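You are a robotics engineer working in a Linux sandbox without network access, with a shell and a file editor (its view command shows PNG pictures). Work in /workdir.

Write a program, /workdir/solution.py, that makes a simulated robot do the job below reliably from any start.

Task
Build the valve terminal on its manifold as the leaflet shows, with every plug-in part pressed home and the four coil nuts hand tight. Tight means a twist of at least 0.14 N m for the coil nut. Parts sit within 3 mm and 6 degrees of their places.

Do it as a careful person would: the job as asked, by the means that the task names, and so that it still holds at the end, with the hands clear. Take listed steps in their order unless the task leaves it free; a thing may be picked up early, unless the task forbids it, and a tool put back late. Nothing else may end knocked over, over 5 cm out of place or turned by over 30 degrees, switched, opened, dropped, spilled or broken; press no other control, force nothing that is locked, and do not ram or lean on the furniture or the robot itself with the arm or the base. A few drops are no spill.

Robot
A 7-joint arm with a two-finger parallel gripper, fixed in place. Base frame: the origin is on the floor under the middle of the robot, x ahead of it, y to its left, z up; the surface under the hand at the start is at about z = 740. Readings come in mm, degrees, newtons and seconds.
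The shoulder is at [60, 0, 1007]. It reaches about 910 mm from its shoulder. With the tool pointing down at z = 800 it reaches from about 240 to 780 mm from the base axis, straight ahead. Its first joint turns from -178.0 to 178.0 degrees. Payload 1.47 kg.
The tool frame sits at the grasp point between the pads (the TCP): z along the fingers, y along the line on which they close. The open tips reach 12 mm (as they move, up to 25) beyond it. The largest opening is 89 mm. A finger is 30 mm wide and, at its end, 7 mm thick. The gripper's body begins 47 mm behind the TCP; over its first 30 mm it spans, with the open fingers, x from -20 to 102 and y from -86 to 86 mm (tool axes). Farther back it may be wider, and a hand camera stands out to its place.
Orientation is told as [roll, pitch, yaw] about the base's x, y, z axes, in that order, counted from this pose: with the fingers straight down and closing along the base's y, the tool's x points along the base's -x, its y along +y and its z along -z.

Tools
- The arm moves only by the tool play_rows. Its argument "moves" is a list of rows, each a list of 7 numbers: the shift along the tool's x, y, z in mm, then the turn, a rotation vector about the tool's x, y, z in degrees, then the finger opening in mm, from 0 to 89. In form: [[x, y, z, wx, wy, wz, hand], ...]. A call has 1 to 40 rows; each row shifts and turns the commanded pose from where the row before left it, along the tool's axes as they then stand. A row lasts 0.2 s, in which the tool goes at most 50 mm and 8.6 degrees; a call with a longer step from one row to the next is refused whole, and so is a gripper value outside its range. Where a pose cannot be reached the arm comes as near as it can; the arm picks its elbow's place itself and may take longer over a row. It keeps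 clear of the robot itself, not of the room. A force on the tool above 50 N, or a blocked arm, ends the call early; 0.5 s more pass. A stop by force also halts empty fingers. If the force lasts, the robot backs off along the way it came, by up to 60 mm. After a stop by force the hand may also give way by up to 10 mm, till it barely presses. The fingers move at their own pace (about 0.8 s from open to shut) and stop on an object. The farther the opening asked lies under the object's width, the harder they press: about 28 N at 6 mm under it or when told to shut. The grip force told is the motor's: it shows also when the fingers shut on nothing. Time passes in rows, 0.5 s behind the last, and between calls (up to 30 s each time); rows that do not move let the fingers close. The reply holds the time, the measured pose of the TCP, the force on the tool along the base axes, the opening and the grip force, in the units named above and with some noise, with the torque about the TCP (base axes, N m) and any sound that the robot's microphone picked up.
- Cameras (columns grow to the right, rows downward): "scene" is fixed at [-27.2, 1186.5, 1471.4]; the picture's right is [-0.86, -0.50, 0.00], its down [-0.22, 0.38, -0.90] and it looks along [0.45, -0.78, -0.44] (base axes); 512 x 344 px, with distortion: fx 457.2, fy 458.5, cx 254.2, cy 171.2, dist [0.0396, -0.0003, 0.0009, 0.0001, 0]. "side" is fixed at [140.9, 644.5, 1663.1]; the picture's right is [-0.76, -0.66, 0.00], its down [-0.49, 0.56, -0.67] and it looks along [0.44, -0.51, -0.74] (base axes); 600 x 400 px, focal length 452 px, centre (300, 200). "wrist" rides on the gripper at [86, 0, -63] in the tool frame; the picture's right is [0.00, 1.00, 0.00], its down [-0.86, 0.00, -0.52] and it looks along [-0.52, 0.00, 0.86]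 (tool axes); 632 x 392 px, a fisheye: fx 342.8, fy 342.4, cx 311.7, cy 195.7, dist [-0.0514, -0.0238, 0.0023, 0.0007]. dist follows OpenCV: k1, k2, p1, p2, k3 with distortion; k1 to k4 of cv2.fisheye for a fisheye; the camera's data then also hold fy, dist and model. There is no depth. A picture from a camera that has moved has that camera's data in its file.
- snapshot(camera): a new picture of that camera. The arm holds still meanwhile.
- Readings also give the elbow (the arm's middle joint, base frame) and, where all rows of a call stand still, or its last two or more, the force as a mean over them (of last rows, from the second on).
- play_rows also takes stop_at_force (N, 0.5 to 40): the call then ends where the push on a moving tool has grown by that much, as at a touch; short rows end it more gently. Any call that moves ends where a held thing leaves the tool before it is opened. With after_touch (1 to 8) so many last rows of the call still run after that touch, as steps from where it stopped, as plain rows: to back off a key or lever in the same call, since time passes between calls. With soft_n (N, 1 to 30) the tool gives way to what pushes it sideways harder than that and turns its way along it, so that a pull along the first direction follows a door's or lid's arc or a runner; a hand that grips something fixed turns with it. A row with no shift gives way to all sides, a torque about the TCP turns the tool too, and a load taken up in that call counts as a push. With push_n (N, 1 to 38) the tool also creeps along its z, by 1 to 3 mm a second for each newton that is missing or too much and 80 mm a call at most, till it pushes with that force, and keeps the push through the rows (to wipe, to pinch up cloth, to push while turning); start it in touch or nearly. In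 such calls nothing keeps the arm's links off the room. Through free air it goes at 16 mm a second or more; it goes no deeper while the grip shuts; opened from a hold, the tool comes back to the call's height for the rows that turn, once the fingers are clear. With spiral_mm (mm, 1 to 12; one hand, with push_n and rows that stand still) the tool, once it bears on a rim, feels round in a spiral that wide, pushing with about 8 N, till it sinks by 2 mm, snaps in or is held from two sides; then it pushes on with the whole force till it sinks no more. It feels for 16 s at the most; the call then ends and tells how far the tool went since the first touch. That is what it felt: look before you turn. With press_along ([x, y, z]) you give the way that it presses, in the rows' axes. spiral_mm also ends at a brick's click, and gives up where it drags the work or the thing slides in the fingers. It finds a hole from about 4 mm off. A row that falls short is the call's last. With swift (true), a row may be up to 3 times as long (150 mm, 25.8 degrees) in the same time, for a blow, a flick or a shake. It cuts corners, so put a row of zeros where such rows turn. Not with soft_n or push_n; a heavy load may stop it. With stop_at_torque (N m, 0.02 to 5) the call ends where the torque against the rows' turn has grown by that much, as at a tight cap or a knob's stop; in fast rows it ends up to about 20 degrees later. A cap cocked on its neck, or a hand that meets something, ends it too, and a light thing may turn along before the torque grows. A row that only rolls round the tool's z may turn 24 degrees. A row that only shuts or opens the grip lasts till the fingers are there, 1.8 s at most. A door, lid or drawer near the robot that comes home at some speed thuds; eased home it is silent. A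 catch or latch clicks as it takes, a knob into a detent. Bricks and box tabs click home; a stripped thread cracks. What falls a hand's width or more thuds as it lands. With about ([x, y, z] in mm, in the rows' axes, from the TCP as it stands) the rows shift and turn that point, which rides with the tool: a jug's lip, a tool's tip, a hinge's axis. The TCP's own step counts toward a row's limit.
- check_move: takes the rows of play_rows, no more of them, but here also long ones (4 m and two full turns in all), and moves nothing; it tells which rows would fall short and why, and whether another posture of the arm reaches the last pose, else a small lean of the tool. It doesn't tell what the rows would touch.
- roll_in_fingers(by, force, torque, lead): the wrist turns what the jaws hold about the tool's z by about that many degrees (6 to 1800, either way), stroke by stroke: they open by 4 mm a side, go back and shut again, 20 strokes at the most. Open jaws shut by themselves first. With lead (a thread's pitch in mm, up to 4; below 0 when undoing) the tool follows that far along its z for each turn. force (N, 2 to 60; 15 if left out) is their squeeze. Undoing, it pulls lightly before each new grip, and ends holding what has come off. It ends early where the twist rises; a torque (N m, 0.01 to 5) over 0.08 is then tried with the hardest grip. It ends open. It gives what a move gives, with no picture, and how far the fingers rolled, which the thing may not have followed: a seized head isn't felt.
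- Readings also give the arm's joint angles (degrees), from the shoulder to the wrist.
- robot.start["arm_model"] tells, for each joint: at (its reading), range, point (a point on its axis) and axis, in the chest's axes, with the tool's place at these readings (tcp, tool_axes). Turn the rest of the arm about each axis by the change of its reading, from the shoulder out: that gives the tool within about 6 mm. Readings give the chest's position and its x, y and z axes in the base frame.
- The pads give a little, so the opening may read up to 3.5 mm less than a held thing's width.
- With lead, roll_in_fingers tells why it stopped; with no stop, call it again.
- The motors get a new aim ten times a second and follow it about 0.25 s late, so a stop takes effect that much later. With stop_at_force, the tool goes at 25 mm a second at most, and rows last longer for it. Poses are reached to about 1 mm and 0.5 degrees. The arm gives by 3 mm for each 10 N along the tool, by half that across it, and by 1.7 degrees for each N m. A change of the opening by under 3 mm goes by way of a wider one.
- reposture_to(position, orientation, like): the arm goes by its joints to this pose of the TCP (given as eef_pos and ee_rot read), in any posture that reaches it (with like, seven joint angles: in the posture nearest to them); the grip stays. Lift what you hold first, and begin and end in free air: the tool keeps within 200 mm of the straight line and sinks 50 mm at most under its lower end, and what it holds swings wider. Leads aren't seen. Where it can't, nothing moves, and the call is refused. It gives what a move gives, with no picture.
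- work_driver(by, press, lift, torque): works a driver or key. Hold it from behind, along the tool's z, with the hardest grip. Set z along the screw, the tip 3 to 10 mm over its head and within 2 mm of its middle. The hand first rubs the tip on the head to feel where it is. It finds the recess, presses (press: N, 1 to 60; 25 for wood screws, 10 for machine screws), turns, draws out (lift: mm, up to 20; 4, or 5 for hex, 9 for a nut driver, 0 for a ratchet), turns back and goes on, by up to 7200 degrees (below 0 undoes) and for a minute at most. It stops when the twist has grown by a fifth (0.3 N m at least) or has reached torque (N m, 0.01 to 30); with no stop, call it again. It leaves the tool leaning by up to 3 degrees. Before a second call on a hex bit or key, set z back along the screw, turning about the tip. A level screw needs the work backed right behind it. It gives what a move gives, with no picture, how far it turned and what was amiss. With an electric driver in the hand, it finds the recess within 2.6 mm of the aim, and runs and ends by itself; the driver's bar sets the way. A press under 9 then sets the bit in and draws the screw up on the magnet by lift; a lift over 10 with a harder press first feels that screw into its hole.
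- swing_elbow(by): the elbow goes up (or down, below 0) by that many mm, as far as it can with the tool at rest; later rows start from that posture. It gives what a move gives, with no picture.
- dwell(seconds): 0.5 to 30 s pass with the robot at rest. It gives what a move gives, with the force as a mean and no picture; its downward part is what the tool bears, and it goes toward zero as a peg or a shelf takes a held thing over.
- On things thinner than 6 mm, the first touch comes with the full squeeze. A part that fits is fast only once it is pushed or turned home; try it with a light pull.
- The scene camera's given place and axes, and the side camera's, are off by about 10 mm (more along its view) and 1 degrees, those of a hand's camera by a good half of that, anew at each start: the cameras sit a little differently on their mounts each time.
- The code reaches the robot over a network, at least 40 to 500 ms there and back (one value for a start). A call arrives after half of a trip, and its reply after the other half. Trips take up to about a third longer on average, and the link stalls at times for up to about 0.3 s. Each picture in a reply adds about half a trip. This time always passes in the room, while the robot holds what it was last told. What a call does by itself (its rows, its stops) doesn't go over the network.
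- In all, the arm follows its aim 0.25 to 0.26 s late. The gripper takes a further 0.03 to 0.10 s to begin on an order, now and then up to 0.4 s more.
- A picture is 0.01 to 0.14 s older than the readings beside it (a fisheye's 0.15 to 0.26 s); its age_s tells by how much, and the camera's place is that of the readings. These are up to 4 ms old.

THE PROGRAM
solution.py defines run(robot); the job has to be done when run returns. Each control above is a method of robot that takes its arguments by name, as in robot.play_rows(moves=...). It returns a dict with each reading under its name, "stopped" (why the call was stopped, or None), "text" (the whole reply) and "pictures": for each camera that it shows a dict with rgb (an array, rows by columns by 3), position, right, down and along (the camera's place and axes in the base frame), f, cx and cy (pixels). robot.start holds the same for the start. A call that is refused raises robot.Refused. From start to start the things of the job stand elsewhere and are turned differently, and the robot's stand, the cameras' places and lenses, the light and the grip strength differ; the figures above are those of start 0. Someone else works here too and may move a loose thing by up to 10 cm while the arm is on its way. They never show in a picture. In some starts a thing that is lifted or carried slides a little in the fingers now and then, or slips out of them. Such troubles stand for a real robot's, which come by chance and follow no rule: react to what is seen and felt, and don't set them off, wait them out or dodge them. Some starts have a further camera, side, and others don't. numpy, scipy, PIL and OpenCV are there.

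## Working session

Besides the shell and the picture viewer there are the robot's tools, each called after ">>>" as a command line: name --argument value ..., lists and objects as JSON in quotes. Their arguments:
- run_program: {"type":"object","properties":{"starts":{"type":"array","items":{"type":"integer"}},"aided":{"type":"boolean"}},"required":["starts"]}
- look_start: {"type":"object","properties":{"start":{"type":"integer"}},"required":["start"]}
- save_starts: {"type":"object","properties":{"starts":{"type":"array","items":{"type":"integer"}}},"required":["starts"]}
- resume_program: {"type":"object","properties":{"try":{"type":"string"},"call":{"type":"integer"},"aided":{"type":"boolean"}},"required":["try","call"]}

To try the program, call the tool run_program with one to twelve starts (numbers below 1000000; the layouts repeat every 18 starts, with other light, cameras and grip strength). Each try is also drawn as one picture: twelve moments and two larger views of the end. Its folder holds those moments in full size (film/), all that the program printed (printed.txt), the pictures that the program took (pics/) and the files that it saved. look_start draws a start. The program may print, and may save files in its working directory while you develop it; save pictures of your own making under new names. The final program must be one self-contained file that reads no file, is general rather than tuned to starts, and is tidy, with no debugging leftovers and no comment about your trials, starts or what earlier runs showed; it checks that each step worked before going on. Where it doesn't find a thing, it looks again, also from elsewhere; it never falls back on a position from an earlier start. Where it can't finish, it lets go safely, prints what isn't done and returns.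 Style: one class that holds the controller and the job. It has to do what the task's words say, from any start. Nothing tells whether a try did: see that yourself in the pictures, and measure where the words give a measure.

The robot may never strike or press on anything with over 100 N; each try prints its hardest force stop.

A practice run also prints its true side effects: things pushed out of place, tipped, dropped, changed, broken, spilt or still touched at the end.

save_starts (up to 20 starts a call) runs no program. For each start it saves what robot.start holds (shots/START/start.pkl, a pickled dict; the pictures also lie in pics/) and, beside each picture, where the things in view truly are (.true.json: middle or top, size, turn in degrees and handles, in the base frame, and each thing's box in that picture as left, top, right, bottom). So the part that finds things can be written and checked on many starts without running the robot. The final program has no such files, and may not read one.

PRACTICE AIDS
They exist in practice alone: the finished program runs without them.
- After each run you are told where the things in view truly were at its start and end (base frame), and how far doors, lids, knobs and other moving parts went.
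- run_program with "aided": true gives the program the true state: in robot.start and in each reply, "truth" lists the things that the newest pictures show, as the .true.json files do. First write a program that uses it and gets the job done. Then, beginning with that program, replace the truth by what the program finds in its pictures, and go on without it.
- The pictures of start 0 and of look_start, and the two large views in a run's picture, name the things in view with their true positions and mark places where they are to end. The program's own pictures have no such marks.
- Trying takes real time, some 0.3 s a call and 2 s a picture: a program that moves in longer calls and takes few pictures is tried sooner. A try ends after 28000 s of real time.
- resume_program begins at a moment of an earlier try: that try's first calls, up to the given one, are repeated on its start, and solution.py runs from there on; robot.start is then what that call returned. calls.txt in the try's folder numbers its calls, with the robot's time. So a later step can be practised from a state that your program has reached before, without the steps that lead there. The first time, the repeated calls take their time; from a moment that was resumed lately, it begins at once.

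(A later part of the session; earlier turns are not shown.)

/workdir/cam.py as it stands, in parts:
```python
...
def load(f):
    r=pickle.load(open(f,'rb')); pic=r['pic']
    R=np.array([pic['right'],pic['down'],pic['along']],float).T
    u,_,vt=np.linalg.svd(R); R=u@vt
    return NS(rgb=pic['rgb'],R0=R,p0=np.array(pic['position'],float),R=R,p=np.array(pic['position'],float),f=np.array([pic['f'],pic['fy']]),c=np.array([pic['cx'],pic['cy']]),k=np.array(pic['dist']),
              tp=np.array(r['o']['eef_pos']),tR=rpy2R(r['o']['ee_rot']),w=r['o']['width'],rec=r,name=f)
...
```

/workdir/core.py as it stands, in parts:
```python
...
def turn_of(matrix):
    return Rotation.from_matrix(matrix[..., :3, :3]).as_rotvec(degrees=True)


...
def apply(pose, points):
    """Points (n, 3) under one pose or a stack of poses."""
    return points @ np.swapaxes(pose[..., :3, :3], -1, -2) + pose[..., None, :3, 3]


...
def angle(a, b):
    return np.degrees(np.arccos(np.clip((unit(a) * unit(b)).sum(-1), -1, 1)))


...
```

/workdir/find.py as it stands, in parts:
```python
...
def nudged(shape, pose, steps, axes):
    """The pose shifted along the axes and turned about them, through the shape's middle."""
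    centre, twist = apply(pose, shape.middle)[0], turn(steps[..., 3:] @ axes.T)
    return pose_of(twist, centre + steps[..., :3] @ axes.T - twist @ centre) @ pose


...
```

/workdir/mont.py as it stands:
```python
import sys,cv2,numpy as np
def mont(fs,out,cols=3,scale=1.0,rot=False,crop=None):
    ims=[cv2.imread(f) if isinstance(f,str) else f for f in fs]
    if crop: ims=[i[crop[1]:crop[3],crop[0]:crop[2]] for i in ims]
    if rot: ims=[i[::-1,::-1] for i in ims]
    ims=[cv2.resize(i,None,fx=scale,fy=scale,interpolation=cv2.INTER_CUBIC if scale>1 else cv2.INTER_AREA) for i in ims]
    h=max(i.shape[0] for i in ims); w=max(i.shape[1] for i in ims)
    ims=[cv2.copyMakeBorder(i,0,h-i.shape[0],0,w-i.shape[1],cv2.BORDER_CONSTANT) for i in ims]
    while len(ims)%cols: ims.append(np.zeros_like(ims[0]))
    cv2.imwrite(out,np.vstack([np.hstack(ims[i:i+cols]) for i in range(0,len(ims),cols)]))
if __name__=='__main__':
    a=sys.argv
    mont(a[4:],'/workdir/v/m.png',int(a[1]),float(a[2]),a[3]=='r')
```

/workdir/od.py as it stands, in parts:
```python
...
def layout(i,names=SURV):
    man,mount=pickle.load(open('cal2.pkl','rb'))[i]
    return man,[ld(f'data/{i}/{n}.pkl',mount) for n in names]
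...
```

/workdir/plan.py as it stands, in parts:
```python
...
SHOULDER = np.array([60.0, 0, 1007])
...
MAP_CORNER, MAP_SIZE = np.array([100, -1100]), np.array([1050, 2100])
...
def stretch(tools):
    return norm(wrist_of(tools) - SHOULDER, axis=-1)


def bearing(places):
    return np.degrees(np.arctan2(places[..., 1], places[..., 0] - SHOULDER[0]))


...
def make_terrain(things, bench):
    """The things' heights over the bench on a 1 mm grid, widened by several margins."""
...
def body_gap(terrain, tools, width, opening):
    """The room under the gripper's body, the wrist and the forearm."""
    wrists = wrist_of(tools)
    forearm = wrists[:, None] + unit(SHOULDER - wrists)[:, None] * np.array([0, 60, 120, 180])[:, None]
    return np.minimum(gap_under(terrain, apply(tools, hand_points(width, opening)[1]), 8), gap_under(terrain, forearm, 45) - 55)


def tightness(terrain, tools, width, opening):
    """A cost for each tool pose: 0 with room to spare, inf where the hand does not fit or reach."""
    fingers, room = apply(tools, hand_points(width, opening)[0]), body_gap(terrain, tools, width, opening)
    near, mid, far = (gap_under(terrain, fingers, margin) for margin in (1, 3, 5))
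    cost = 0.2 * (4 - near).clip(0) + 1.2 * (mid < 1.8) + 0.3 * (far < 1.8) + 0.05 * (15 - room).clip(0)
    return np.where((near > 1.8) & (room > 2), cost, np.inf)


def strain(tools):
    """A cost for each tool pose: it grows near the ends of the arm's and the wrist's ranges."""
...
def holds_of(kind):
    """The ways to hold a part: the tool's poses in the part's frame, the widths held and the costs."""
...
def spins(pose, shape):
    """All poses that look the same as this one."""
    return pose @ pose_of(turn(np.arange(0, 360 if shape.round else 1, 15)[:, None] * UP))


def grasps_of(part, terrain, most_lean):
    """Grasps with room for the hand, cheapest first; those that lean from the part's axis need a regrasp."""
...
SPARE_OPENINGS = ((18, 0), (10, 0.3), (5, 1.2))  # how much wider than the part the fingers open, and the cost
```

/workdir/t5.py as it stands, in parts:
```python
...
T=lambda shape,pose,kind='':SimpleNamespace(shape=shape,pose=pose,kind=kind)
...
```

```bash
cd /workdir && cat plan.py && cat t10.py && cat od.py && cat ex.py
```

```text
# ---------------------------------------------------------------- reach and room for the hand

SHOULDER = np.array([60.0, 0, 1007])
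FULL_STRETCH = 642  # from the shoulder to the wrist
MAP_CORNER, MAP_SIZE = np.array([100, -1100]), np.array([1050, 2100])


def wrist_of(tools):
    along = tools[..., :3, 2]
    flange = tools[..., :3, 3] - 247 * along
    return flange + 76 * unit(np.cross(np.cross(along, SHOULDER - flange), along))


def stretch(tools):
    return norm(wrist_of(tools) - SHOULDER, axis=-1)


def bearing(places):
    return np.degrees(np.arctan2(places[..., 1], places[..., 0] - SHOULDER[0]))


def to_polar(tool, near=180):
    """Bearing, radius, height, tilt (two values) and twist; the last joint stands at about 180 less the twist."""
    place = tool[:3, 3]
    axes = turn(-bearing(place) * UP) @ tool[:3, :3] @ DOWN
    tilt = turn_between(UP, axes[:, 2])
    twist = turn_of(turn(-tilt) @ axes)[2]
    return np.array([bearing(place), norm((place - SHOULDER)[:2]), place[2], *tilt[:2], near + (twist - near + 180) % 360 - 180])


def from_polar(around, radius, height, tilt_x, tilt_y, twist):
    outward = turn(around * UP)
    return pose_of(outward @ turn((tilt_x, tilt_y, 0)) @ turn(twist * UP) @ DOWN, outward @ (radius, 0, height) + SHOULDER * AHEAD)


def make_terrain(things, bench):
    """The things' heights over the bench on a 1 mm grid, widened by several margins."""
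    heights = np.zeros(MAP_SIZE, np.uint8)
    for thing in things:
        back = inv(thing.pose)
        for prism in (make_solid([prism]) for prism in thing.shape.prisms):
            corners = apply(thing.pose, prism.corners)[:, :2] - MAP_CORNER
            (x0, y0), (x1, y1) = np.clip([corners.min(0), corners.max(0) + 1], 0, MAP_SIZE).astype(int)
            cells = grid(np.arange(x0, x1), np.arange(y0, y1), [0]) + (*MAP_CORNER, bench + 255)
            tops = (255.4 - first_hit(prism, apply(back, cells), -back[None, :3, 2])).clip(0).reshape(x1 - x0, y1 - y0)
            heights[x0:x1, y0:y1] = np.maximum(heights[x0:x1, y0:y1], tops)
    layers = {margin: cv2.dilate(heights, cv2.getStructuringElement(cv2.MORPH_ELLIPSE if 1 < margin < 6 else cv2.MORPH_RECT, (2 * margin + 1,) * 2))
              for margin in (0, 1, 3, 5, 8, 20, 45)}
    return SimpleNamespace(layers=layers, bench=bench)


def height_at(terrain, points, margin=0):
    cells = (points[..., :2] - MAP_CORNER + 0.5).clip(0, MAP_SIZE - 1).astype(int)
    return terrain.layers[margin][cells[..., 0], cells[..., 1]] + np.float64(terrain.bench)


def gap_under(terrain, points, margin):
    """The least height of each set of points over the terrain."""
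    return (points[..., 2] - height_at(terrain, points, margin)).min(-1)


def box_points(x0, x1, y0, y1, z0, z1, step):
    points = grid(*[np.linspace(a, b, int(np.ceil(abs(b - a) / step)) + 1) for a, b in ((x0, x1), (y0, y1), (z0, z1))])
    return points[((points == points.min(0)) | (points == points.max(0))).any(1)]


@functools.lru_cache(None)
def hand_points(width, opening):
    """Points on all that the fingers sweep between two openings, and on the rest of the hand."""
    fingers, body = [], [(20, 102, -25, 25, -90, -47), (-42, 42, -58, 58, -170, -85), (-70, -42, -28, 28, -150, -85),
                         (42, 75, -10, 10, -150, -90), (-45, 45, -45, 45, -290, -170)]
    for side in (-1, 1):
        for near, far, thick in FINGER_STEPS:
            (fingers if far < 40 else body).append((-15, 15, side * (width / 2 + 1.5), side * (opening / 2 + thick),
                                                    tip_depth(opening) - far, max(tip_depth(width), tip_depth(opening)) - near))
        body.append((-20, 20, 0, side * (opening / 2 + 42), -85, -47))
    return np.vstack([box_points(*box, 4.5) for box in fingers]), np.vstack([box_points(*box, 15) for box in body])


def body_gap(terrain, tools, width, opening):
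    """The room under the gripper's body, the wrist and the forearm."""
    wrists = wrist_of(tools)
    forearm = wrists[:, None] + unit(SHOULDER - wrists)[:, None] * np.array([0, 60, 120, 180])[:, None]
    return np.minimum(gap_under(terrain, apply(tools, hand_points(width, opening)[1]), 8), gap_under(terrain, forearm, 45) - 55)


def tightness(terrain, tools, width, opening):
    """A cost for each tool pose: 0 with room to spare, inf where the hand does not fit or reach."""
    fingers, room = apply(tools, hand_points(width, opening)[0]), body_gap(terrain, tools, width, opening)
    near, mid, far = (gap_under(terrain, fingers, margin) for margin in (1, 3, 5))
    cost = 0.2 * (4 - near).clip(0) + 1.2 * (mid < 1.8) + 0.3 * (far < 1.8) + 0.05 * (15 - room).clip(0)
    return np.where((near > 1.8) & (room > 2), cost, np.inf)


def strain(tools):
    """A cost for each tool pose: it grows near the ends of the arm's and the wrist's ranges."""
    places, along = tools[:, :3, 3], tools[:, :3, 2]
    outward = unit((places - SHOULDER) * (1, 1, 0))
    reach = np.maximum(stretch(tools), stretch(shifted(tools, 100 * UP)))
    camera_side = turn(turn_between(along, -UP)) @ tools[:, :3, :1]
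    cost = (0.02 * (reach - 615).clip(0) + 0.025 * (angle(camera_side[..., 0], outward) - 150).clip(0)
            + (angle(along, -UP) / 55) ** 2 + (-(along * outward).sum(1)).clip(0))
    return np.where((reach < FULL_STRETCH) & (angle(along, -UP) < 68), cost, np.inf)


# ---------------------------------------------------------------- grasps


@functools.lru_cache(None)
def holds_of(kind):
    """The ways to hold a part: the tool's poses in the part's frame, the widths held and the costs."""
    shape, holds = PARTS[kind], []
    for closing, centre, width in shape.grips:
        across = (shape.skin - centre) @ closing
        faces = [shape.skin[abs(side * across - width / 2) < 0.7] for side in (-1, 1)]
        pitch, aside, depth, side = grid(np.arange(0, 360, 7.5), (0, -4, 4, -8, 8, -12, 12, -20, 20), (12, 9, 6, 3.5, 1, -2, -6, -12),
                                         (1,) if shape.round else (1, -1)).T
        axes = turn(pitch[:, None] * closing) @ pose_of(np.c_[np.cross(closing, -UP), closing, -UP])[:3, :3]
        axes[..., :2] *= side[:, None, None]
        tools = pose_of(axes, centre - axes[..., 0] * aside[:, None] - axes[..., 2] * (tip_depth(width) - depth)[:, None])
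        back, shares, middles = inv(tools), [], []
        for face in faces:
            own = apply(back, face)
            on_pad = (abs(own[..., 0]) < 14) & (abs(own[..., 2] - tip_depth(width) + 19) < 18.5)
            shares.append(on_pad.sum(1) / on_pad.sum(1).max())
            middles.append(on_pad @ face / on_pad.sum(1).clip(1)[:, None])
        share, lever = np.minimum(*shares), norm(((middles[0] + middles[1]) / 2 - centre)[:, :2], axis=1)
        cost = 1.5 * (1 - share) ** 2 + 0.04 * lever + 0.02 * abs(aside) + 0.015 * abs(depth - 8) + 0.5 * (closing is AHEAD)
        good = (share > 0.3) & (apply(back, shape.corners)[..., 2].min(1) > -40)
        holds.append((tools[good], np.full(good.sum(), width), cost[good]))
    return [np.concatenate(column) for column in zip(*holds)]


def spins(pose, shape):
    """All poses that look the same as this one."""
    return pose @ pose_of(turn(np.arange(0, 360 if shape.round else 1, 15)[:, None] * UP))


def grasps_of(part, terrain, most_lean):
    """Grasps with room for the hand, cheapest first; those that lean from the part's axis need a regrasp."""
    holds, widths, costs = holds_of(part.kind)
    lean = angle(holds[:, :3, 2], -UP)
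    costs = costs + lean / 30 + 2 * (lean > most_lean)
    tools = (spins(part.pose, part.shape)[:, None] @ holds).reshape(-1, 4, 4)
    index = np.arange(len(tools)) % len(holds)
    level = (abs(tools[:, 2, 1]) < 0.6) & (tools[:, 2, 2] < -0.37)
    tools, index = tools[level], index[level]
    costs = costs[index] + strain(tools) + 2 * abs(tools[:, 2, 1])
    order, grasps = np.argsort(costs)[:np.isfinite(costs).sum()], []
    for start in range(0, len(order), 250):
        batch = order[start:start + 250]
        if len(grasps) >= 60 and costs[batch[0]] > min(grasp.cost for grasp in grasps) + 0.5:
            break
        for width in np.unique(widths[index[batch]]):
            some = batch[widths[index[batch]] == width]
            some = some[np.isfinite(tightness(terrain, tools[some], width, width + 5))]
            extra = np.array([tightness(terrain, tools[some], width, width + spare) + cost for spare, cost in SPARE_OPENINGS])
            grasps += [SimpleNamespace(tool=tools[i], hold=holds[index[i]], width=width, cost=costs[i] + more.min(),
                                       opening=width + SPARE_OPENINGS[more.argmin()][0]) for i, more in zip(some, extra.T)]
    return sorted(grasps, key=lambda grasp: grasp.cost)


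SPARE_OPENINGS = ((18, 0), (10, 0.3), (5, 1.2))  # how much wider than the part the fingers open, and the cost
from t5 import *
ORDER=["bus module","blanking plate","blue valve","green valve","yellow valve","red valve"]+["coil"]*4+["nut"]*4+["silencer"]*2+["gauge"]
LEAN=dict(nut=5,silencer=55,gauge=55)
for i in map(int,sys.argv[1:]):
    man,_=layout(i,[]); gain,(lf,t0,t1)=pickle.load(open('fix.pkl','rb'))[i]
    fix=[T(MANIFOLD_OUTLINE,man),T(LEAFLET_OUTLINE,lf),T(TRAYS[0],t0),T(TRAYS[1],t1),T(CARTONS,man),T(WALLS,man)]
    parts=[T(PARTS[k],p,k) for k,p in pickle.load(open(f'v/found{i}.pkl','rb'))]; out=[]; t=time.time()
    for k in ORDER:
        c=[p for p in parts if p.kind==k]
        if not c: continue
        p=c[0]; parts=[q for q in parts if q is not p]
        g=grasps_of(p,make_terrain(fix+parts,man[2,3]),LEAN.get(k,20)); at=apply(inv(man),apply(p.pose,p.shape.middle))[0,:2].round()
        if not g: out.append(f'NONE {k} {at}')
        elif g[0].cost>1.6: g=g[0]; out.append(f'{k[:6]}{at} c{g.cost:.1f} l{angle(g.hold[:3,2],-UP):.0f} t{angle(g.tool[:3,2],-UP):.0f} {g.width:.0f}+{g.opening-g.width:.0f}'.replace('.]',']').replace('. ',' '))
    print(i,round(time.time()-t),'; '.join(out))
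"""offline data helpers"""
import pickle,glob,time,os
exec(''.join(open('/workdir/'+f+'.py').read() for f in ('core','find','plan')))
from mont import mont
np.set_printoptions(suppress=True,precision=2,linewidth=220)
def rec(f): return pickle.load(open(f,'rb'))
def toolpose(o): return pose_of(Rotation.from_euler('xyz',o['ee_rot'],degrees=True).as_matrix()@DOWN,o['eef_pos'])
def offs(fs): return np.median([np.array(r['pic']['position'])-(toolpose(r['o'])@CAMERA)[:3,3] for r in map(rec,fs)],0)
def ld(f,mount):
    r=rec(f); v=make_view(r['pic'],toolpose(r['o']),r['o']['width'],mount); v.truth=r['snap'].get('truth'); v.name=f; return v
SURV=['s%d%d'%(a,b) for a in(0,1) for b in range(7)]; CAL=['c%d'%k for k in range(6)]
def layout(i,names=SURV):
    man,mount=pickle.load(open('cal2.pkl','rb'))[i]
    return man,[ld(f'data/{i}/{n}.pkl',mount) for n in names]
def truthlist(tr):
    out=[];k=0
    for t in tr:
        n={'solenoid coil':'coil','coil nut':'nut'}.get(t['name'],t['name'])
        if n=='air valve': n=('blue','green','yellow','red')[k%4]+' valve'; k+=1
        if n not in PARTS: continue
        s=PARTS[n]; R=turn((t['yaw']+90)*UP); c=np.array(t['centre'],float)
        out.append(SimpleNamespace(kind=n,shape=s,pose=pose_of(R,np.r_[(c-R@s.middle)[:2],t['foot_top_z'][0]]),tilt=t['tilt'],centre=c,yaw=t['yaw']+90))
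    return out
def fulltruth(vs): return truthlist(max((v.truth for v in vs),key=len))
def overlay(v,things,sc=1,im=None,col=(0,0,255)):
    im=cv2.resize(v.rgb[...,::-1],None,fx=sc,fy=sc,interpolation=cv2.INTER_CUBIC) if im is None else im
    for t in things:
        at,_=visible_edges(t.shape,t.pose,v,())
        for q in project(v,at): cv2.circle(im,tuple(((q+.5)*sc).astype(int).tolist()),1 if sc>1 else 0,col,-1)
    return im
def crop(v,t,size=200,margin=1.4):
    c=apply(t.pose,t.shape.middle)[0]; px=t.shape.radius*margin*343/norm(c-v.pose[:3,3]); sc=size/2/px; q=project(v,c)
    M=np.array([[sc,0,size/2-sc*q[0]],[0,sc,size/2-sc*q[1]]]); im=cv2.warpAffine(v.rgb[...,::-1],M,(size,size),flags=cv2.INTER_CUBIC)
    at,_=visible_edges(t.shape,t.pose,v,())
    for u in project(v,at): cv2.circle(im,tuple((M@[*u,1]).round().astype(int).tolist()),0,(0,0,255) if 'red' not in getattr(t,'kind','') else (0,255,255),-1)
    return im
import numpy as np, cv2, pickle, time
from scipy.spatial.transform import Rotation as Rot
np.set_printoptions(suppress=True,precision=2,linewidth=200)
DOWN=np.diag([-1.,1,-1]); UP=np.array([0,0,1.])
def rot(v): return Rot.from_rotvec(v,degrees=True).as_matrix()
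def rotvec(R): return Rot.from_matrix(R).as_rotvec(degrees=True)
def down(yaw): return rot([0,0,yaw])@DOWN
def L(*a): print(*a,file=open('log.txt','a'))
STD=('pictures','truth','text','elbow','chest position','chest axes','joint angles','time_s','wrist','scene','side',"joints allow a turn about the tool's z of",'stopped','eef_pos','ee_rot','force','mean force','ft_torque','width','finger_force','arm_model')
def short(o): return ' '.join(str(x).replace(', ',' ') for x in [o['eef_pos'],o['ee_rot'],'F',np.round(o.get('mean force',o['force']),1).tolist(),'T',o['ft_torque'],'w',o['width'],o['finger_force'],o['stopped'] or '',{k:v for k,v in o.items() if k not in STD} or ''])
def tru(o,name,near):
    c=[t for t in o.get('truth',[]) if name in t['name']]
    t=min(c,key=lambda t:np.linalg.norm(np.array(t['centre'][:2])-near[:2])) if c else None
    return t and (t['name'],t['centre'],t['yaw'],t['tilt'],t['foot_top_z'])
def polar(p,R,near):
    az=np.degrees(np.arctan2(p[1],p[0]-60)); Q=rot([0,0,-az])@R@DOWN; ax=np.cross(UP,Q[:,2]); s=np.linalg.norm(ax)
    t=ax*np.degrees(np.arctan2(s,Q[2,2]))/(s+1e-12); Z=rot(-t)@Q; y=np.degrees(np.arctan2(Z[1,0],Z[0,0]))
    return np.array([az,np.hypot(p[0]-60,p[1]),p[2],t[0],t[1],near+(y-near+180)%360-180])
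def unpolar(c): return rot([0,0,c[0]])@[c[1],0,c[2]]+[60,0,0],rot([0,0,c[0]])@rot([c[3],c[4],0])@down(c[5])
class X:
    def __init__(s,robot):
        s.r=robot; s.wind=180-robot.start['joint angles'][6]; s.take(robot.start,True); s.h=89 if robot.start['finger_force']<5 else 0
    def take(s,o,reset=False):
        s.o=o; s.p=np.array(o['eef_pos'],float); s.R=Rot.from_euler('xyz',o['ee_rot'],degrees=True).as_matrix()@DOWN
        if reset or o['stopped'] or np.linalg.norm(s.p-s.ap)>3: s.ap,s.aR=s.p,s.R
        s.wind=polar(s.p,s.R,180-o['joint angles'][6])[5]; return o
    def follow(s,poses,still=0,**k):
        rows=[]; p,R=s.ap,s.aR; aims=[]
        for q,Q in poses:
            rv=rotvec(R.T@Q); n=max(1,int(np.ceil(max(np.linalg.norm(q-p)/48,np.linalg.norm(rv)/8.4))))
            for i in range(n):
                rows.append([float(x) for x in (*((R@rot(rv*i/n)).T@(q-p)/n),*(rv/n),s.h)]); aims.append((p+(q-p)*(i+1)/n,R@rot(rv*(i+1)/n)))
            p,R=q,Q
        rows+=[[0,0,0,0,0,0,s.h]]*still; aims+=[(p,R)]*still
        for i in range(0,len(rows),40):
            s.ap,s.aR=aims[i:i+40][-1]; o=s.take(s.r.play_rows(moves=rows[i:i+40],**k))
            if o['stopped']: L('STOP',short(o)); break
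        return o
    def travel(s,p,R,z=910):
        p=np.array(p,float); a=polar(s.ap,s.aR,s.wind); b=polar(p,R,180); a[2]=max(a[2],z); b[2]=max(b[2],z); d=b-a
        n=int(np.ceil(max(np.linalg.norm([d[0]*a[1]/57,d[1],d[2]])/45,(abs(d[0]+d[5])+np.hypot(d[3],d[4]))/8,1)))
        o=s.follow([unpolar(a+d*i/n) for i in range(n+1)]+[(p,R)],1)
        if np.linalg.norm(s.p-p)>4: raise RuntimeError('short '+short(o))
    def fine(s,p,R,tol=0.3,n=5):
        p=np.array(p,float)
        for i in range(n):
            e=p-s.p; rv=rotvec(R@s.R.T)
            if np.linalg.norm(e[:2])<tol and abs(e[2])<1 and np.linalg.norm(rv)<0.45: break
            s.follow([(s.ap+e,rot(rv)@s.aR)],1)
        L(' fine',i,s.p-p,rotvec(s.R@R.T))
    def play(s,rows,tag='',**k):
        o=s.take(s.r.play_rows(moves=[[float(x) for x in r]+[s.h] for r in rows],**k),True); L(tag,k or '',short(o)); return o
    def grip(s,h,tag='grip'): s.h=h; return s.play([[0]*6]*2,tag)
    def snap(s,name):
        o=s.r.snapshot(camera='wrist'); pic=o['pictures']['wrist']; sk=('pictures','scene','side','wrist')
        pickle.dump(dict(pic=pic,o={k:v for k,v in s.o.items() if k not in sk},snap={k:v for k,v in o.items() if k not in sk}),open(name+'.pkl','wb')); cv2.imwrite(name+'.png',pic['rgb'][...,::-1]); return o
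    def pick(s,c,yaw,tipz,w):
        R=down(yaw); s.h=w+20; s.travel([c[0],c[1],tipz+25+40],R); s.fine([c[0],c[1],tipz+25],R); s.grip(0)
    def steps(s,dz,n,lim,tag):
        for i in range(n):
            o=s.take(s.r.play_rows(moves=[[0,0,dz,0,0,0,s.h]]+[[0,0,0,0,0,0,s.h]]*2),True)
            L(tag,o['eef_pos'],np.round(o['mean force'],1),o['ft_torque'],o.get('heard',''))
            if o['mean force'][2]*np.sign(dz)>lim: break
```

```bash
cd /workdir && cat t4.py && cat t11.py && cat collect_proto.py && cat dev.py && cat solution.py && cat col1.py && cat t1.py && cat t6.py && ls data/0 runs
```

```text
from od import *
import sys
from col1 import BENCH,sample
T=lambda shape,pose,kind='':SimpleNamespace(shape=shape,pose=pose,kind=kind)
out={}
for i in range(18):
    man,vs=layout(i,CAL+SURV); P=apply(man,BENCH); gain=np.float32(BENCH_RGB/np.median(np.vstack([sample(v,P) for v in vs[:6]]),0)); vs=vs[6:]
    t=time.time()
    cl=[(T(MANIFOLD_OUTLINE,man),('grey','white','black','tray')),(T(PIN_ROWS,man),('brass','yellow')),(T(BEYOND_BENCH,man),PAINTS)]
    for v in vs: rate_paints(v,gain,cl[:2])
    t1=time.time(); r=[]; th=[]
    for shape,p0,ax in ((LEAFLET,(230,-12,5.7),turn(-60*LEFT)),(TRAYS[0],(52,315,0),np.eye(3)),(TRAYS[1],(52,-357,0),np.eye(3))):
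        pose=man@pose_of(ax,p0)
        pose=climb(shape,pose,vs,(30,30,0,0,0,8),12,every=3); a=(inv(man)@pose)[:2,3]
        pose,met,_=max((fit_edges(shape,shifted(pose,dy*LEFT),vs,(10,10,.01,.01,.01,3),(6,4,3,2)) for dy in (-10,0,10)),key=lambda r:r[1]); q=inv(man)@pose; th.append(T(shape,pose))
        r+=[q[:3,3].round(1),round(angle(q[:3,2],UP),1),round(np.degrees(np.arctan2(-q[0,1],q[1,1])),1),round(met,2),np.round(agreement(th[-1],vs)[0]),'|']
    print(i,r[0],*r[2:4],end=' | '); out[i]=gain,[x.pose for x in th]
pickle.dump(out,open('fix.pkl','wb'))
from t5 import *
ims=[]
for i,k,at in ((1,'yellow valve',(262,253)),(5,'coil',(284,-270)),(5,'nut',(-23,-212)),(9,'green valve',(282,255)),(17,'bus module',(266,274)),(8,'silencer',(300,-249))):
    man,vs=layout(i); gain,(lf,t0,t1)=pickle.load(open('fix.pkl','rb'))[i]
    fix=[T(MANIFOLD_OUTLINE,man),T(LEAFLET_OUTLINE,lf),T(TRAYS[0],t0),T(TRAYS[1],t1),T(CARTONS,man),T(WALLS,man)]
    parts=[T(PARTS[k],p,k) for k,p in pickle.load(open(f'v/found{i}.pkl','rb'))]
    c=apply(man,np.array([*at,10.]))[0]; p=min(parts,key=lambda p:norm(p.pose[:3,3]-c))
    H=make_terrain(fix+parts,man[2,3]).layers[0]; x,y=(c[:2]-MAP_CORNER).astype(int); r=130 if k!='nut' else 50
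    im=cv2.applyColorMap(np.uint8(np.sqrt(H[x-r:x+r,y-r:y+r]/255.)*255),cv2.COLORMAP_JET)[::-1,::-1]; im=cv2.resize(im,(310,310),interpolation=0)
    u=unit((SHOULDER-c)[:2]); cv2.line(im,(155,155),(int(155-u[1]*150),int(155-u[0]*150)),(255,255,255),1)
    v=facing_views(vs,c,fix)[0]; ims.append(np.vstack([im,crop(v,p,310,3)])); print(i,k,round(norm((c-SHOULDER)[:2])),round(bearing(c)),round(turn_of(p.pose)[2]))
cv2.imwrite('v/m.png',np.hstack(ims))
import sys,os; sys.path.insert(0,'/workdir')
from dev import *
def run(robot):
    d=D(robot); lay=int(os.getcwd().split('start')[-1])%18
    mx,my,_=pickle.load(open('/workdir/man_rough.pkl','rb'))[lay]
    az=lambda p: np.degrees(np.arctan2(p[1],p[0]-60))
    def look(name,tg,dist,rel,lean=0,side=0):
        p,R=view_pose(tg,dist,az(tg)+rel,lean,side); p,R=view_pose(tg,dist,az(p)+rel,lean,side)
        goyaw(d,p,R); d.take(robot.play_rows(moves=[[0,0,0,0,0,0,89]]*2)); d.snap(name)
    if d.o['joint angles'][6]>0: rels=(25,90,170,190,270,335); s=1
    else: rels=(335,270,190,170,90,25); s=-1
    goyaw(d,np.array([mx-100,my,1000]),rpy2R([0,0,az([mx-100,my])+rels[0]]))
    for k,(rel,y,lean,side) in enumerate(zip(rels,(60,60,60,-80,-80,-80),(0,0,0,10,0,0),(0,0,0,-20,0,0))):
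        look('c%d'%k,(mx,my+y,770),190,rel,lean,side)
    look('l0',(mx+290,my-80,830),260,rels[-1],-20)
    look('l1',(mx+280,my-140,800),170,rels[-1],-20)
    look('l2',(mx+280,my-50,800),170,rels[-1],-20)
    d.go(d.p+[-150,0,80],d.R)
    for sweep,rel in enumerate((270,90) if s>0 else (90,270)):
        ys=np.arange(-480,481,160.)
        for k,y in enumerate(ys if rel==270 else ys[::-1]):
            tg=np.array([mx+30,my+y,740]); rad=tg-[60,0,740]; r=np.linalg.norm(rad); u=rad/r
            eye=np.array([60,0,1060])+u*min(r,520)+np.cross([0,0,1],u)*(50 if rel==270 else -50)
            a=tg-eye; a/=np.linalg.norm(a); right=u*(1 if rel==270 else -1); right=right-a*(right@a); right/=np.linalg.norm(right)
            Rc=np.array([right,np.cross(a,right),a]).T; Rm=np.array([[0,-.856,-.517],[1,0,0],[0,-.517,.856]]); R=Rot.from_matrix(Rc@Rm.T).as_matrix()
            goyaw(d,eye-R@CAMP,R); d.take(robot.play_rows(moves=[[0,0,0,0,0,0,89]]*2)); d.snap('s%d%d'%(sweep,k))
import numpy as np, cv2, pickle, os, time
from scipy.spatial.transform import Rotation as Rot
R0=np.diag([-1.,1,-1])
def rpy2R(e): return Rot.from_euler('xyz',e,degrees=True).as_matrix()@R0
def R2rpy(R): return Rot.from_matrix(R@R0).as_euler('xyz',degrees=True)
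class D:
    def __init__(s,robot):
        s.r=robot; s.take(robot.start); s.n=0; s.log=[]
    def take(s,o):
        s.o=o; s.p=np.array(o['eef_pos'],float); s.R=rpy2R(o['ee_rot']); return o
    def rows(s,p,R,hand,step=45,ang=8):
        p=np.array(p,float)
        rv=Rot.from_matrix(s.R.T@R).as_rotvec()
        n=max(1,int(np.ceil(max(np.linalg.norm(p-s.p)/step,np.degrees(np.linalg.norm(rv))/ang))))
        out=[]
        for i in range(n):
            Ri=s.R@Rot.from_rotvec(rv*i/n).as_matrix()
            out.append([*(Ri.T@(p-s.p)/n),*np.degrees(rv/n),hand])
        return [[float(x) for x in r] for r in out]
    def go(s,p,e,hand=89,step=45,**k):
        R=rpy2R(e) if np.ndim(e)==1 else e
        rows=s.rows(p,R,hand,step)
        while rows:
            o=s.take(s.r.play_rows(moves=rows[:40],**k)); rows=rows[40:]
            if o['stopped']: break
        print(file=open('log.txt','a'),*('go',np.round(p,1),'->',o['eef_pos'],o['ee_rot'],'w',o['width'],'F',o['force'],'stop',o['stopped'],))
        return o
    def snap(s,name=None,cam='wrist'):
        o=s.r.snapshot(camera=cam)
        pic=o['pictures'][cam]
        rec=dict(pic=pic,o={k:v for k,v in s.o.items() if k not in('pictures','scene','side','wrist')},snap={k:v for k,v in o.items() if k not in('pictures','scene','side','wrist')})
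        name=name or 'v%03d'%s.n; s.n+=1
        pickle.dump(rec,open(name+'.pkl','wb')); cv2.imwrite(name+'.png',pic['rgb'][...,::-1])
        return o
CAMP=np.array([86.,0,-63]); CAMA=np.array([-0.517,0,0.856])
def view_pose(target,dist,yaw,lean=0,side=0):
    R=rpy2R([0,0,yaw])@Rot.from_euler('yx',[lean,side],degrees=True).as_matrix()
    return np.array(target,float)-R@(CAMP+CAMA*dist),R
def goyaw(d,p,R,hand=89):
    """turn in pieces, never through the wrist's dead zone"""
    def rel(p,R):
        az=np.degrees(np.arctan2(p[1],p[0]-60)); y=R[:,1]; return (np.degrees(np.arctan2(-y[0],y[1]))-az)%360,az
    a,az0=rel(d.p,d.R); b,az1=rel(p,R)
    if abs(a-b)>150:
        m=(d.p+p)/2; m[2]=max(d.p[2],p[2]); d.go(m,[0,0,(a+b)/2+(az0+az1)/2],hand)
    return d.go(p,R,hand)
import sys,os; sys.path.insert(0,'/workdir')
from ex import *
def run(robot):
    robot.start=robot.dwell(seconds=0.5); M=np.array([584.2,34.0]); xy=M+[15,-46]; Z=[[0]*6]
    t0=time.time(); d=X(robot); z=774+55+2.5+25
    def roll(a,dz=0,step=23,**k):
        n=int(np.ceil(abs(a)/step)); return d.play([[0,0,dz/n,0,0,a/n]]*n+Z*2,'roll %d'%a,**k)
    for of in (3,2,1.3,0):
        d.follow([(d.p+[0,0,6],d.R)]); roll(-(345-d.wind)); R=down(345+np.degrees(np.arctan2(xy[1],xy[0]-60)))
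        d.fine([xy[0]+of,xy[1],z+2],R); d.play(Z*6,'touch %s'%of,push_n=3); z0=d.p[2]
        roll(330,push_n=3,stop_at_torque=0.12); L('  dz',d.p[2]-z0,tru(d.snap('n'),'nut',xy))
        if z0-d.p[2]>0.6: break
    for k in range(7):
        d.grip(32); roll(-(345-d.wind)); d.fine([xy[0],xy[1],774+50+25],R,0.25); d.grip(0); z0=d.p[2]
        o=roll(330,step=23 if k<4 else 8,push_n=3,stop_at_torque=0.2); L('  dz',d.p[2]-z0,tru(d.snap('n'),'nut',xy),d.o['time_s'])
        if o['stopped']: break
    for k in range(3): o=roll(12,step=2,stop_at_torque=0.2)
    d.play(Z*8,'press',push_n=12); d.grip(32); d.follow([(d.p+[0,0,60],d.R)]); o=d.snap('n'); L(tru(o,'nut',xy),tru(o,'valve',xy))
from od import *
BENCH=np.vstack([grid(np.arange(-200,-80,8),np.arange(-190,190,8),[0]),grid(np.arange(70,190,8),np.arange(-190,190,8),[0])])
def sample(v,pts):
    ok=in_sight(v,pts); return v.rgb.reshape(-1,3)[pixels(v.free,project(v,pts[ok]))]
if __name__=='__main__':
  for i in range(18):
    man,vs=layout(i,CAL+SURV); P=apply(man,BENCH)
    s=[sample(v,P) for v in vs]
    print(i,np.median(np.vstack(s),0),np.median(np.vstack(s[:6]),0),np.median(np.vstack(s[6:]),0),[int(np.median(x[:,1])) for x in s if len(x)>200])
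from od import *
out={}
for i in range(18):
    fs=[f'data/{i}/{n}.pkl' for n in CAL]
    d=rec(f'shots/{i}/start.pkl'); sc,man0=find_manifold(make_view(d['pictures']['wrist'],toolpose(d),89,np.eye(4)),740); r=[]
    for mode in (1,):
        vs=[ld(f,np.eye(4)) for f in fs+[f'data/{i}/s{k}.pkl' for k in('02','04','12','14')]]
        if mode:
            for v in vs: v.pose=v.told=v.tool@CAMERA
        man,met,mount=fit_edges(MANIFOLD,man0,vs,(50,50,.01,.01,.01,5),(25,20,16,12,9,6,4),mount=np.eye(4))
        man,met,mount=fit_edges(MANIFOLD,man,vs,(50,50,5,.01,.01,5),(3,3,2,2,2),mount=mount); r+=[man[:3,3],round(met,3)]
    print(i,*r,mount[:3,3]); out[i]=man,mount
pickle.dump(out,open('cal2.pkl','wb'))
from t5 import *
COL=np.array([(40,70,110),(120,170,170),(150,150,150),(255,255,255),(0,0,0),(0,140,255),(255,0,0),(0,200,0),(0,255,255),(0,0,255),(100,140,140),(255,0,255)])
def crops(v,t,size=150):
    a=crop(v,t,size); w=SimpleNamespace(**vars(v)); r=v.rates.astype(float); p=COL[r.argmax(0)]; p[r.max(0)<=0]=(255,0,255); w.rgb=np.uint8(p[...,::-1]); return np.vstack([a,crop(w,t,size)])
if __name__=='__main__':
  rows=[]
  for a in sys.argv[1:]:
    i,kind=a.split(':'); man,vs,fix=scene(int(i)); t=[u for u in fulltruth(vs) if u.kind.startswith(kind)][0]
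    views=facing_views(vs,t.centre,fix); rows.append(np.hstack([crops(v,t) for v in views]+[np.zeros((300,150,3),np.uint8)]*(6-len(views))))
  cv2.imwrite('v/m.png',np.vstack([np.hstack(rows[k:k+2]) for k in range(0,len(rows),2)]))
data/0:
c0.pkl
c0.png
c1.pkl
c1.png
c2.pkl
c2.png
c3.pkl
c3.png
c4.pkl
c4.png
c5.pkl
c5.png
calls.txt
film
film.png
l0.pkl
l0.png
l1.pkl
l1.png
l2.pkl
l2.png
pics
printed.txt
s00.pkl
s00.png
s01.pkl
s01.png
s02.pkl
s02.png
s03.pkl
s03.png
s04.pkl
s04.png
s05.pkl
s05.png
s06.pkl
s06.png
s10.pkl
s10.png
s11.pkl
s11.png
s12.pkl
s12.png
s13.pkl
s13.png
s14.pkl
s14.png
s15.pkl
s15.png
s16.pkl
s16.png
solution.py

runs:
002_start0
003_start0
004_start0
005_start0
005_start4
006_start1
006_start2
006_start3
006_start5
006_start6
006_start7
006_start8
006_start9
007_start10
007_start11
007_start12
007_start13
007_start14
007_start15
007_start16
007_start17
008_start0
009_start0
010_start0
011_start0
012_start108
012_start18
012_start36
012_start5
012_start54
012_start72
012_start90
013_start108
```

View /workdir/start0/pics/000_side.png

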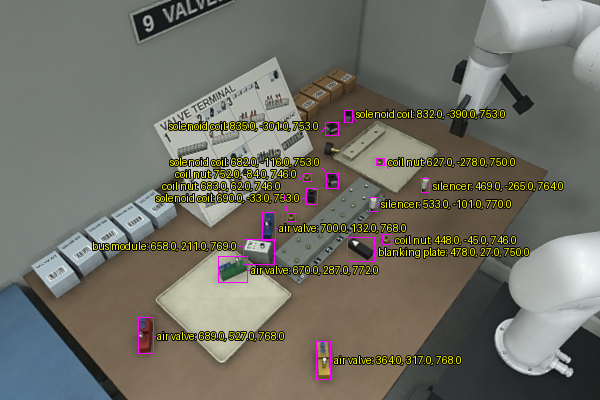

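View /workdir/v/m.png

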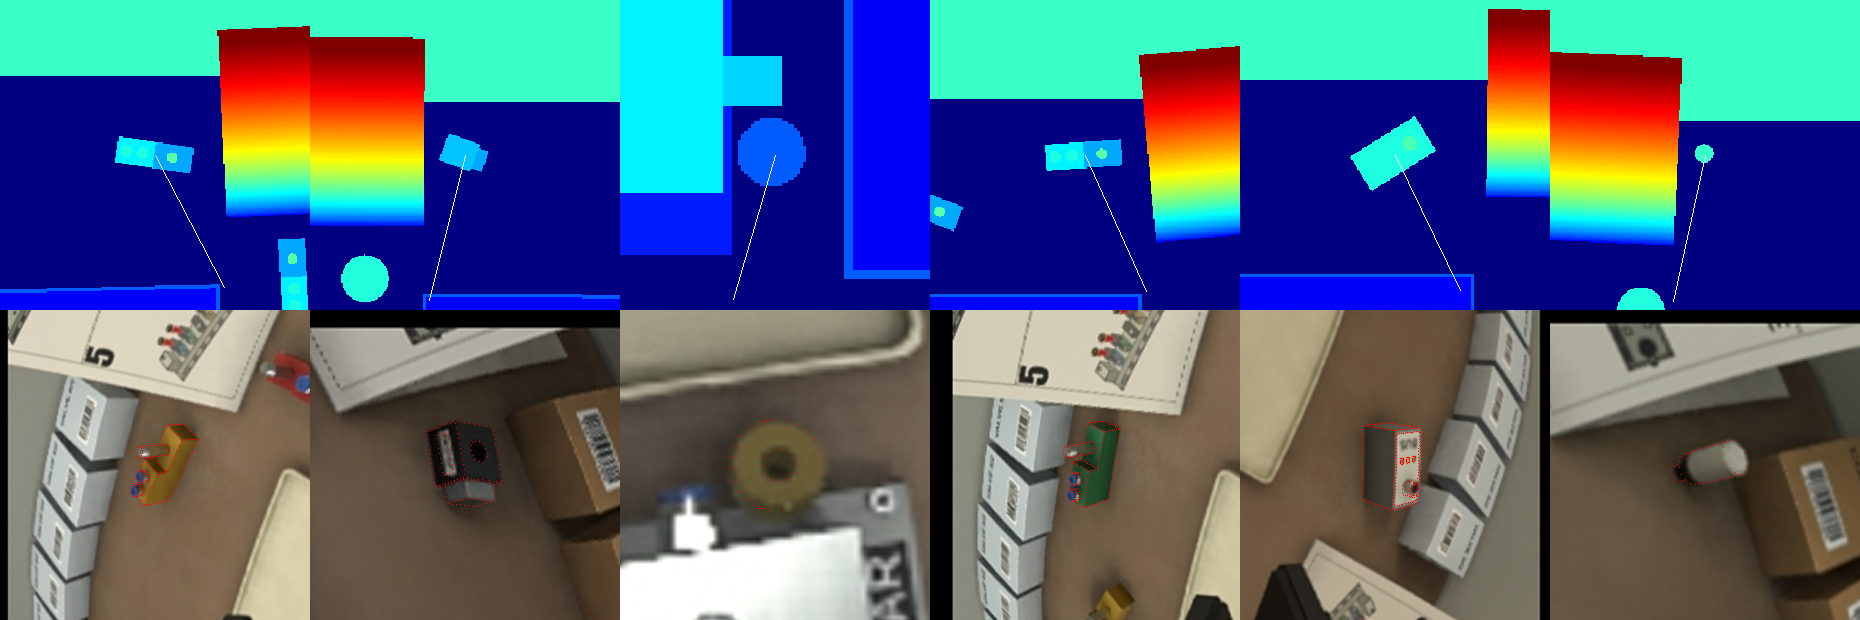

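```bash
cd /workdir && export OMP_NUM_THREADS=1 && python3 - <<'E'
s=open('plan.py').read()
a=s.index('def grasps_of'); 
s=s[:a]+'''def grasps_of(part, terrain, most_lean, skew=0):
    """Grasps with room for the hand, cheapest first; those that lean from the part's axis need a regrasp.

    With a skew, the closing fingers turn the part by that angle.
    """
    holds, widths, costs = holds_of(part.kind)
    lean = angle(holds[:, :3, 2], -UP)
    costs = costs + lean / 30 + 2 * (lean > most_lean) + abs(skew) / 10
    pose = nudged(part.shape, part.pose, np.array([0, 0, 0, 0, 0, skew]), np.eye(3))
    tools = (spins(pose, part.shape)[:, None] @ holds).reshape(-1, 4, 4)
    index = np.arange(len(tools)) % len(holds)
    level = (abs(tools[:, 2, 1]) < 0.6) & (tools[:, 2, 2] < -0.37)
    tools, index = tools[level], index[level]
    costs = costs[index] + strain(tools) + 2 * abs(tools[:, 2, 1])
    order, grasps = np.argsort(costs)[:np.isfinite(costs).sum()], []
    for start in range(0, len(order), 250):
        batch = order[start:start + 250]
        if len(grasps) >= 60 and costs[batch[0]] > min(grasp.cost for grasp in grasps) + 0.5:
            break
        for width in np.unique(widths[index[batch]]):
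            some = batch[widths[index[batch]] == width]
            span = round(2 * abs(apply(inv(tools[some[0]]) @ part.pose, part.shape.corners)[:, 1]).max()) if skew else width
            openings = [min(span + spare, 89) for spare, _ in SPARE_OPENINGS]
            some = some[np.isfinite(tightness(terrain, tools[some], width, openings[-1])) & (span < 85)]
            extra = np.array([tightness(terrain, tools[some], width, opening) for opening in openings]).T + np.array(SPARE_OPENINGS)[:, 1]
            grasps += [SimpleNamespace(tool=tools[i], hold=holds[index[i]], width=width, cost=costs[i] + more.min(),
                                       opening=openings[more.argmin()]) for i, more in zip(some, extra)]
    return sorted(grasps, key=lambda grasp: grasp.cost)
'''
s=s.replace("MAP_CORNER, MAP_SIZE =","SPARE_OPENINGS = ((18, 0), (10, 0.3), (5, 1.2))  # how much wider than the part the fingers open, and the cost\nMAP_CORNER, MAP_SIZE =")
open('plan.py','w').write(s)
E
cat > t12.py <<'E'
from t5 import *
for i,k,at in ((1,'yellow valve',(262,253)),(5,'coil',(284,-270)),(5,'nut',(-23,-212)),(9,'green valve',(282,255)),(17,'bus module',(266,274)),(8,'silencer',(300,-249))):
    man,_=layout(i,[]); gain,(lf,t0,t1)=pickle.load(open('fix.pkl','rb'))[i]
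    fix=[T(MANIFOLD_OUTLINE,man),T(LEAFLET,lf),T(TRAYS[0],t0),T(TRAYS[1],t1),T(CARTONS,man),T(WALLS,man)]
    parts=[T(PARTS[k],p,k) for k,p in pickle.load(open(f'v/found{i}.pkl','rb'))]
    c=apply(man,np.array([*at,10.]))[0]; p=min(parts,key=lambda p:norm(p.pose[:3,3]-c))
    ter=make_terrain(fix+[q for q in parts if q is not p],man[2,3]); out=[]
    for skew in (0,) if p.shape.round else (0,12,-12,24,-24,36,-36):
        g=grasps_of(p,ter,20,skew)
        if g: g0=g[0]; out.append(f'{skew}: n{len(g)} c{g0.cost:.1f} t{angle(g0.tool[:3,2],-UP):.0f} {g0.width:.0f}/{g0.opening:.0f} s{stretch(g0.tool):.0f} room{body_gap(ter,g0.tool[None],g0.width,g0.opening)[0]:.0f}')
    print(i,k,round(norm((c-SHOULDER)[:2])),round(bearing(c)),round(turn_of(p.pose)[2]),'; '.join(out))
E
python3 t12.py
```

```text
1 yellow valve 832 28 -99 0: n13 c6.3 t38 64/74 s642 room10
5 coil 780 -14 -110 -24: n39 c7.7 t38 24/55 s641 room8; -36: n21 c9.3 t45 24/51 s602 room12
5 nut 469 -16 3 
9 green valve 829 24 -86 -24: n2 c9.1 t53 64/85 s634 room12
17 bus module 822 26 -58 -12: n22 c7.9 t30 64/75 s619 room8; -24: n172 c7.3 t30 64/82 s633 room16; 36: n89 c9.0 t53 34/83 s639 room17; -36: n139 c8.3 t38 64/89 s629 room36
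8 silencer 791 -12 20 0: n72 c4.9 t38 16/34 s615 room13
```

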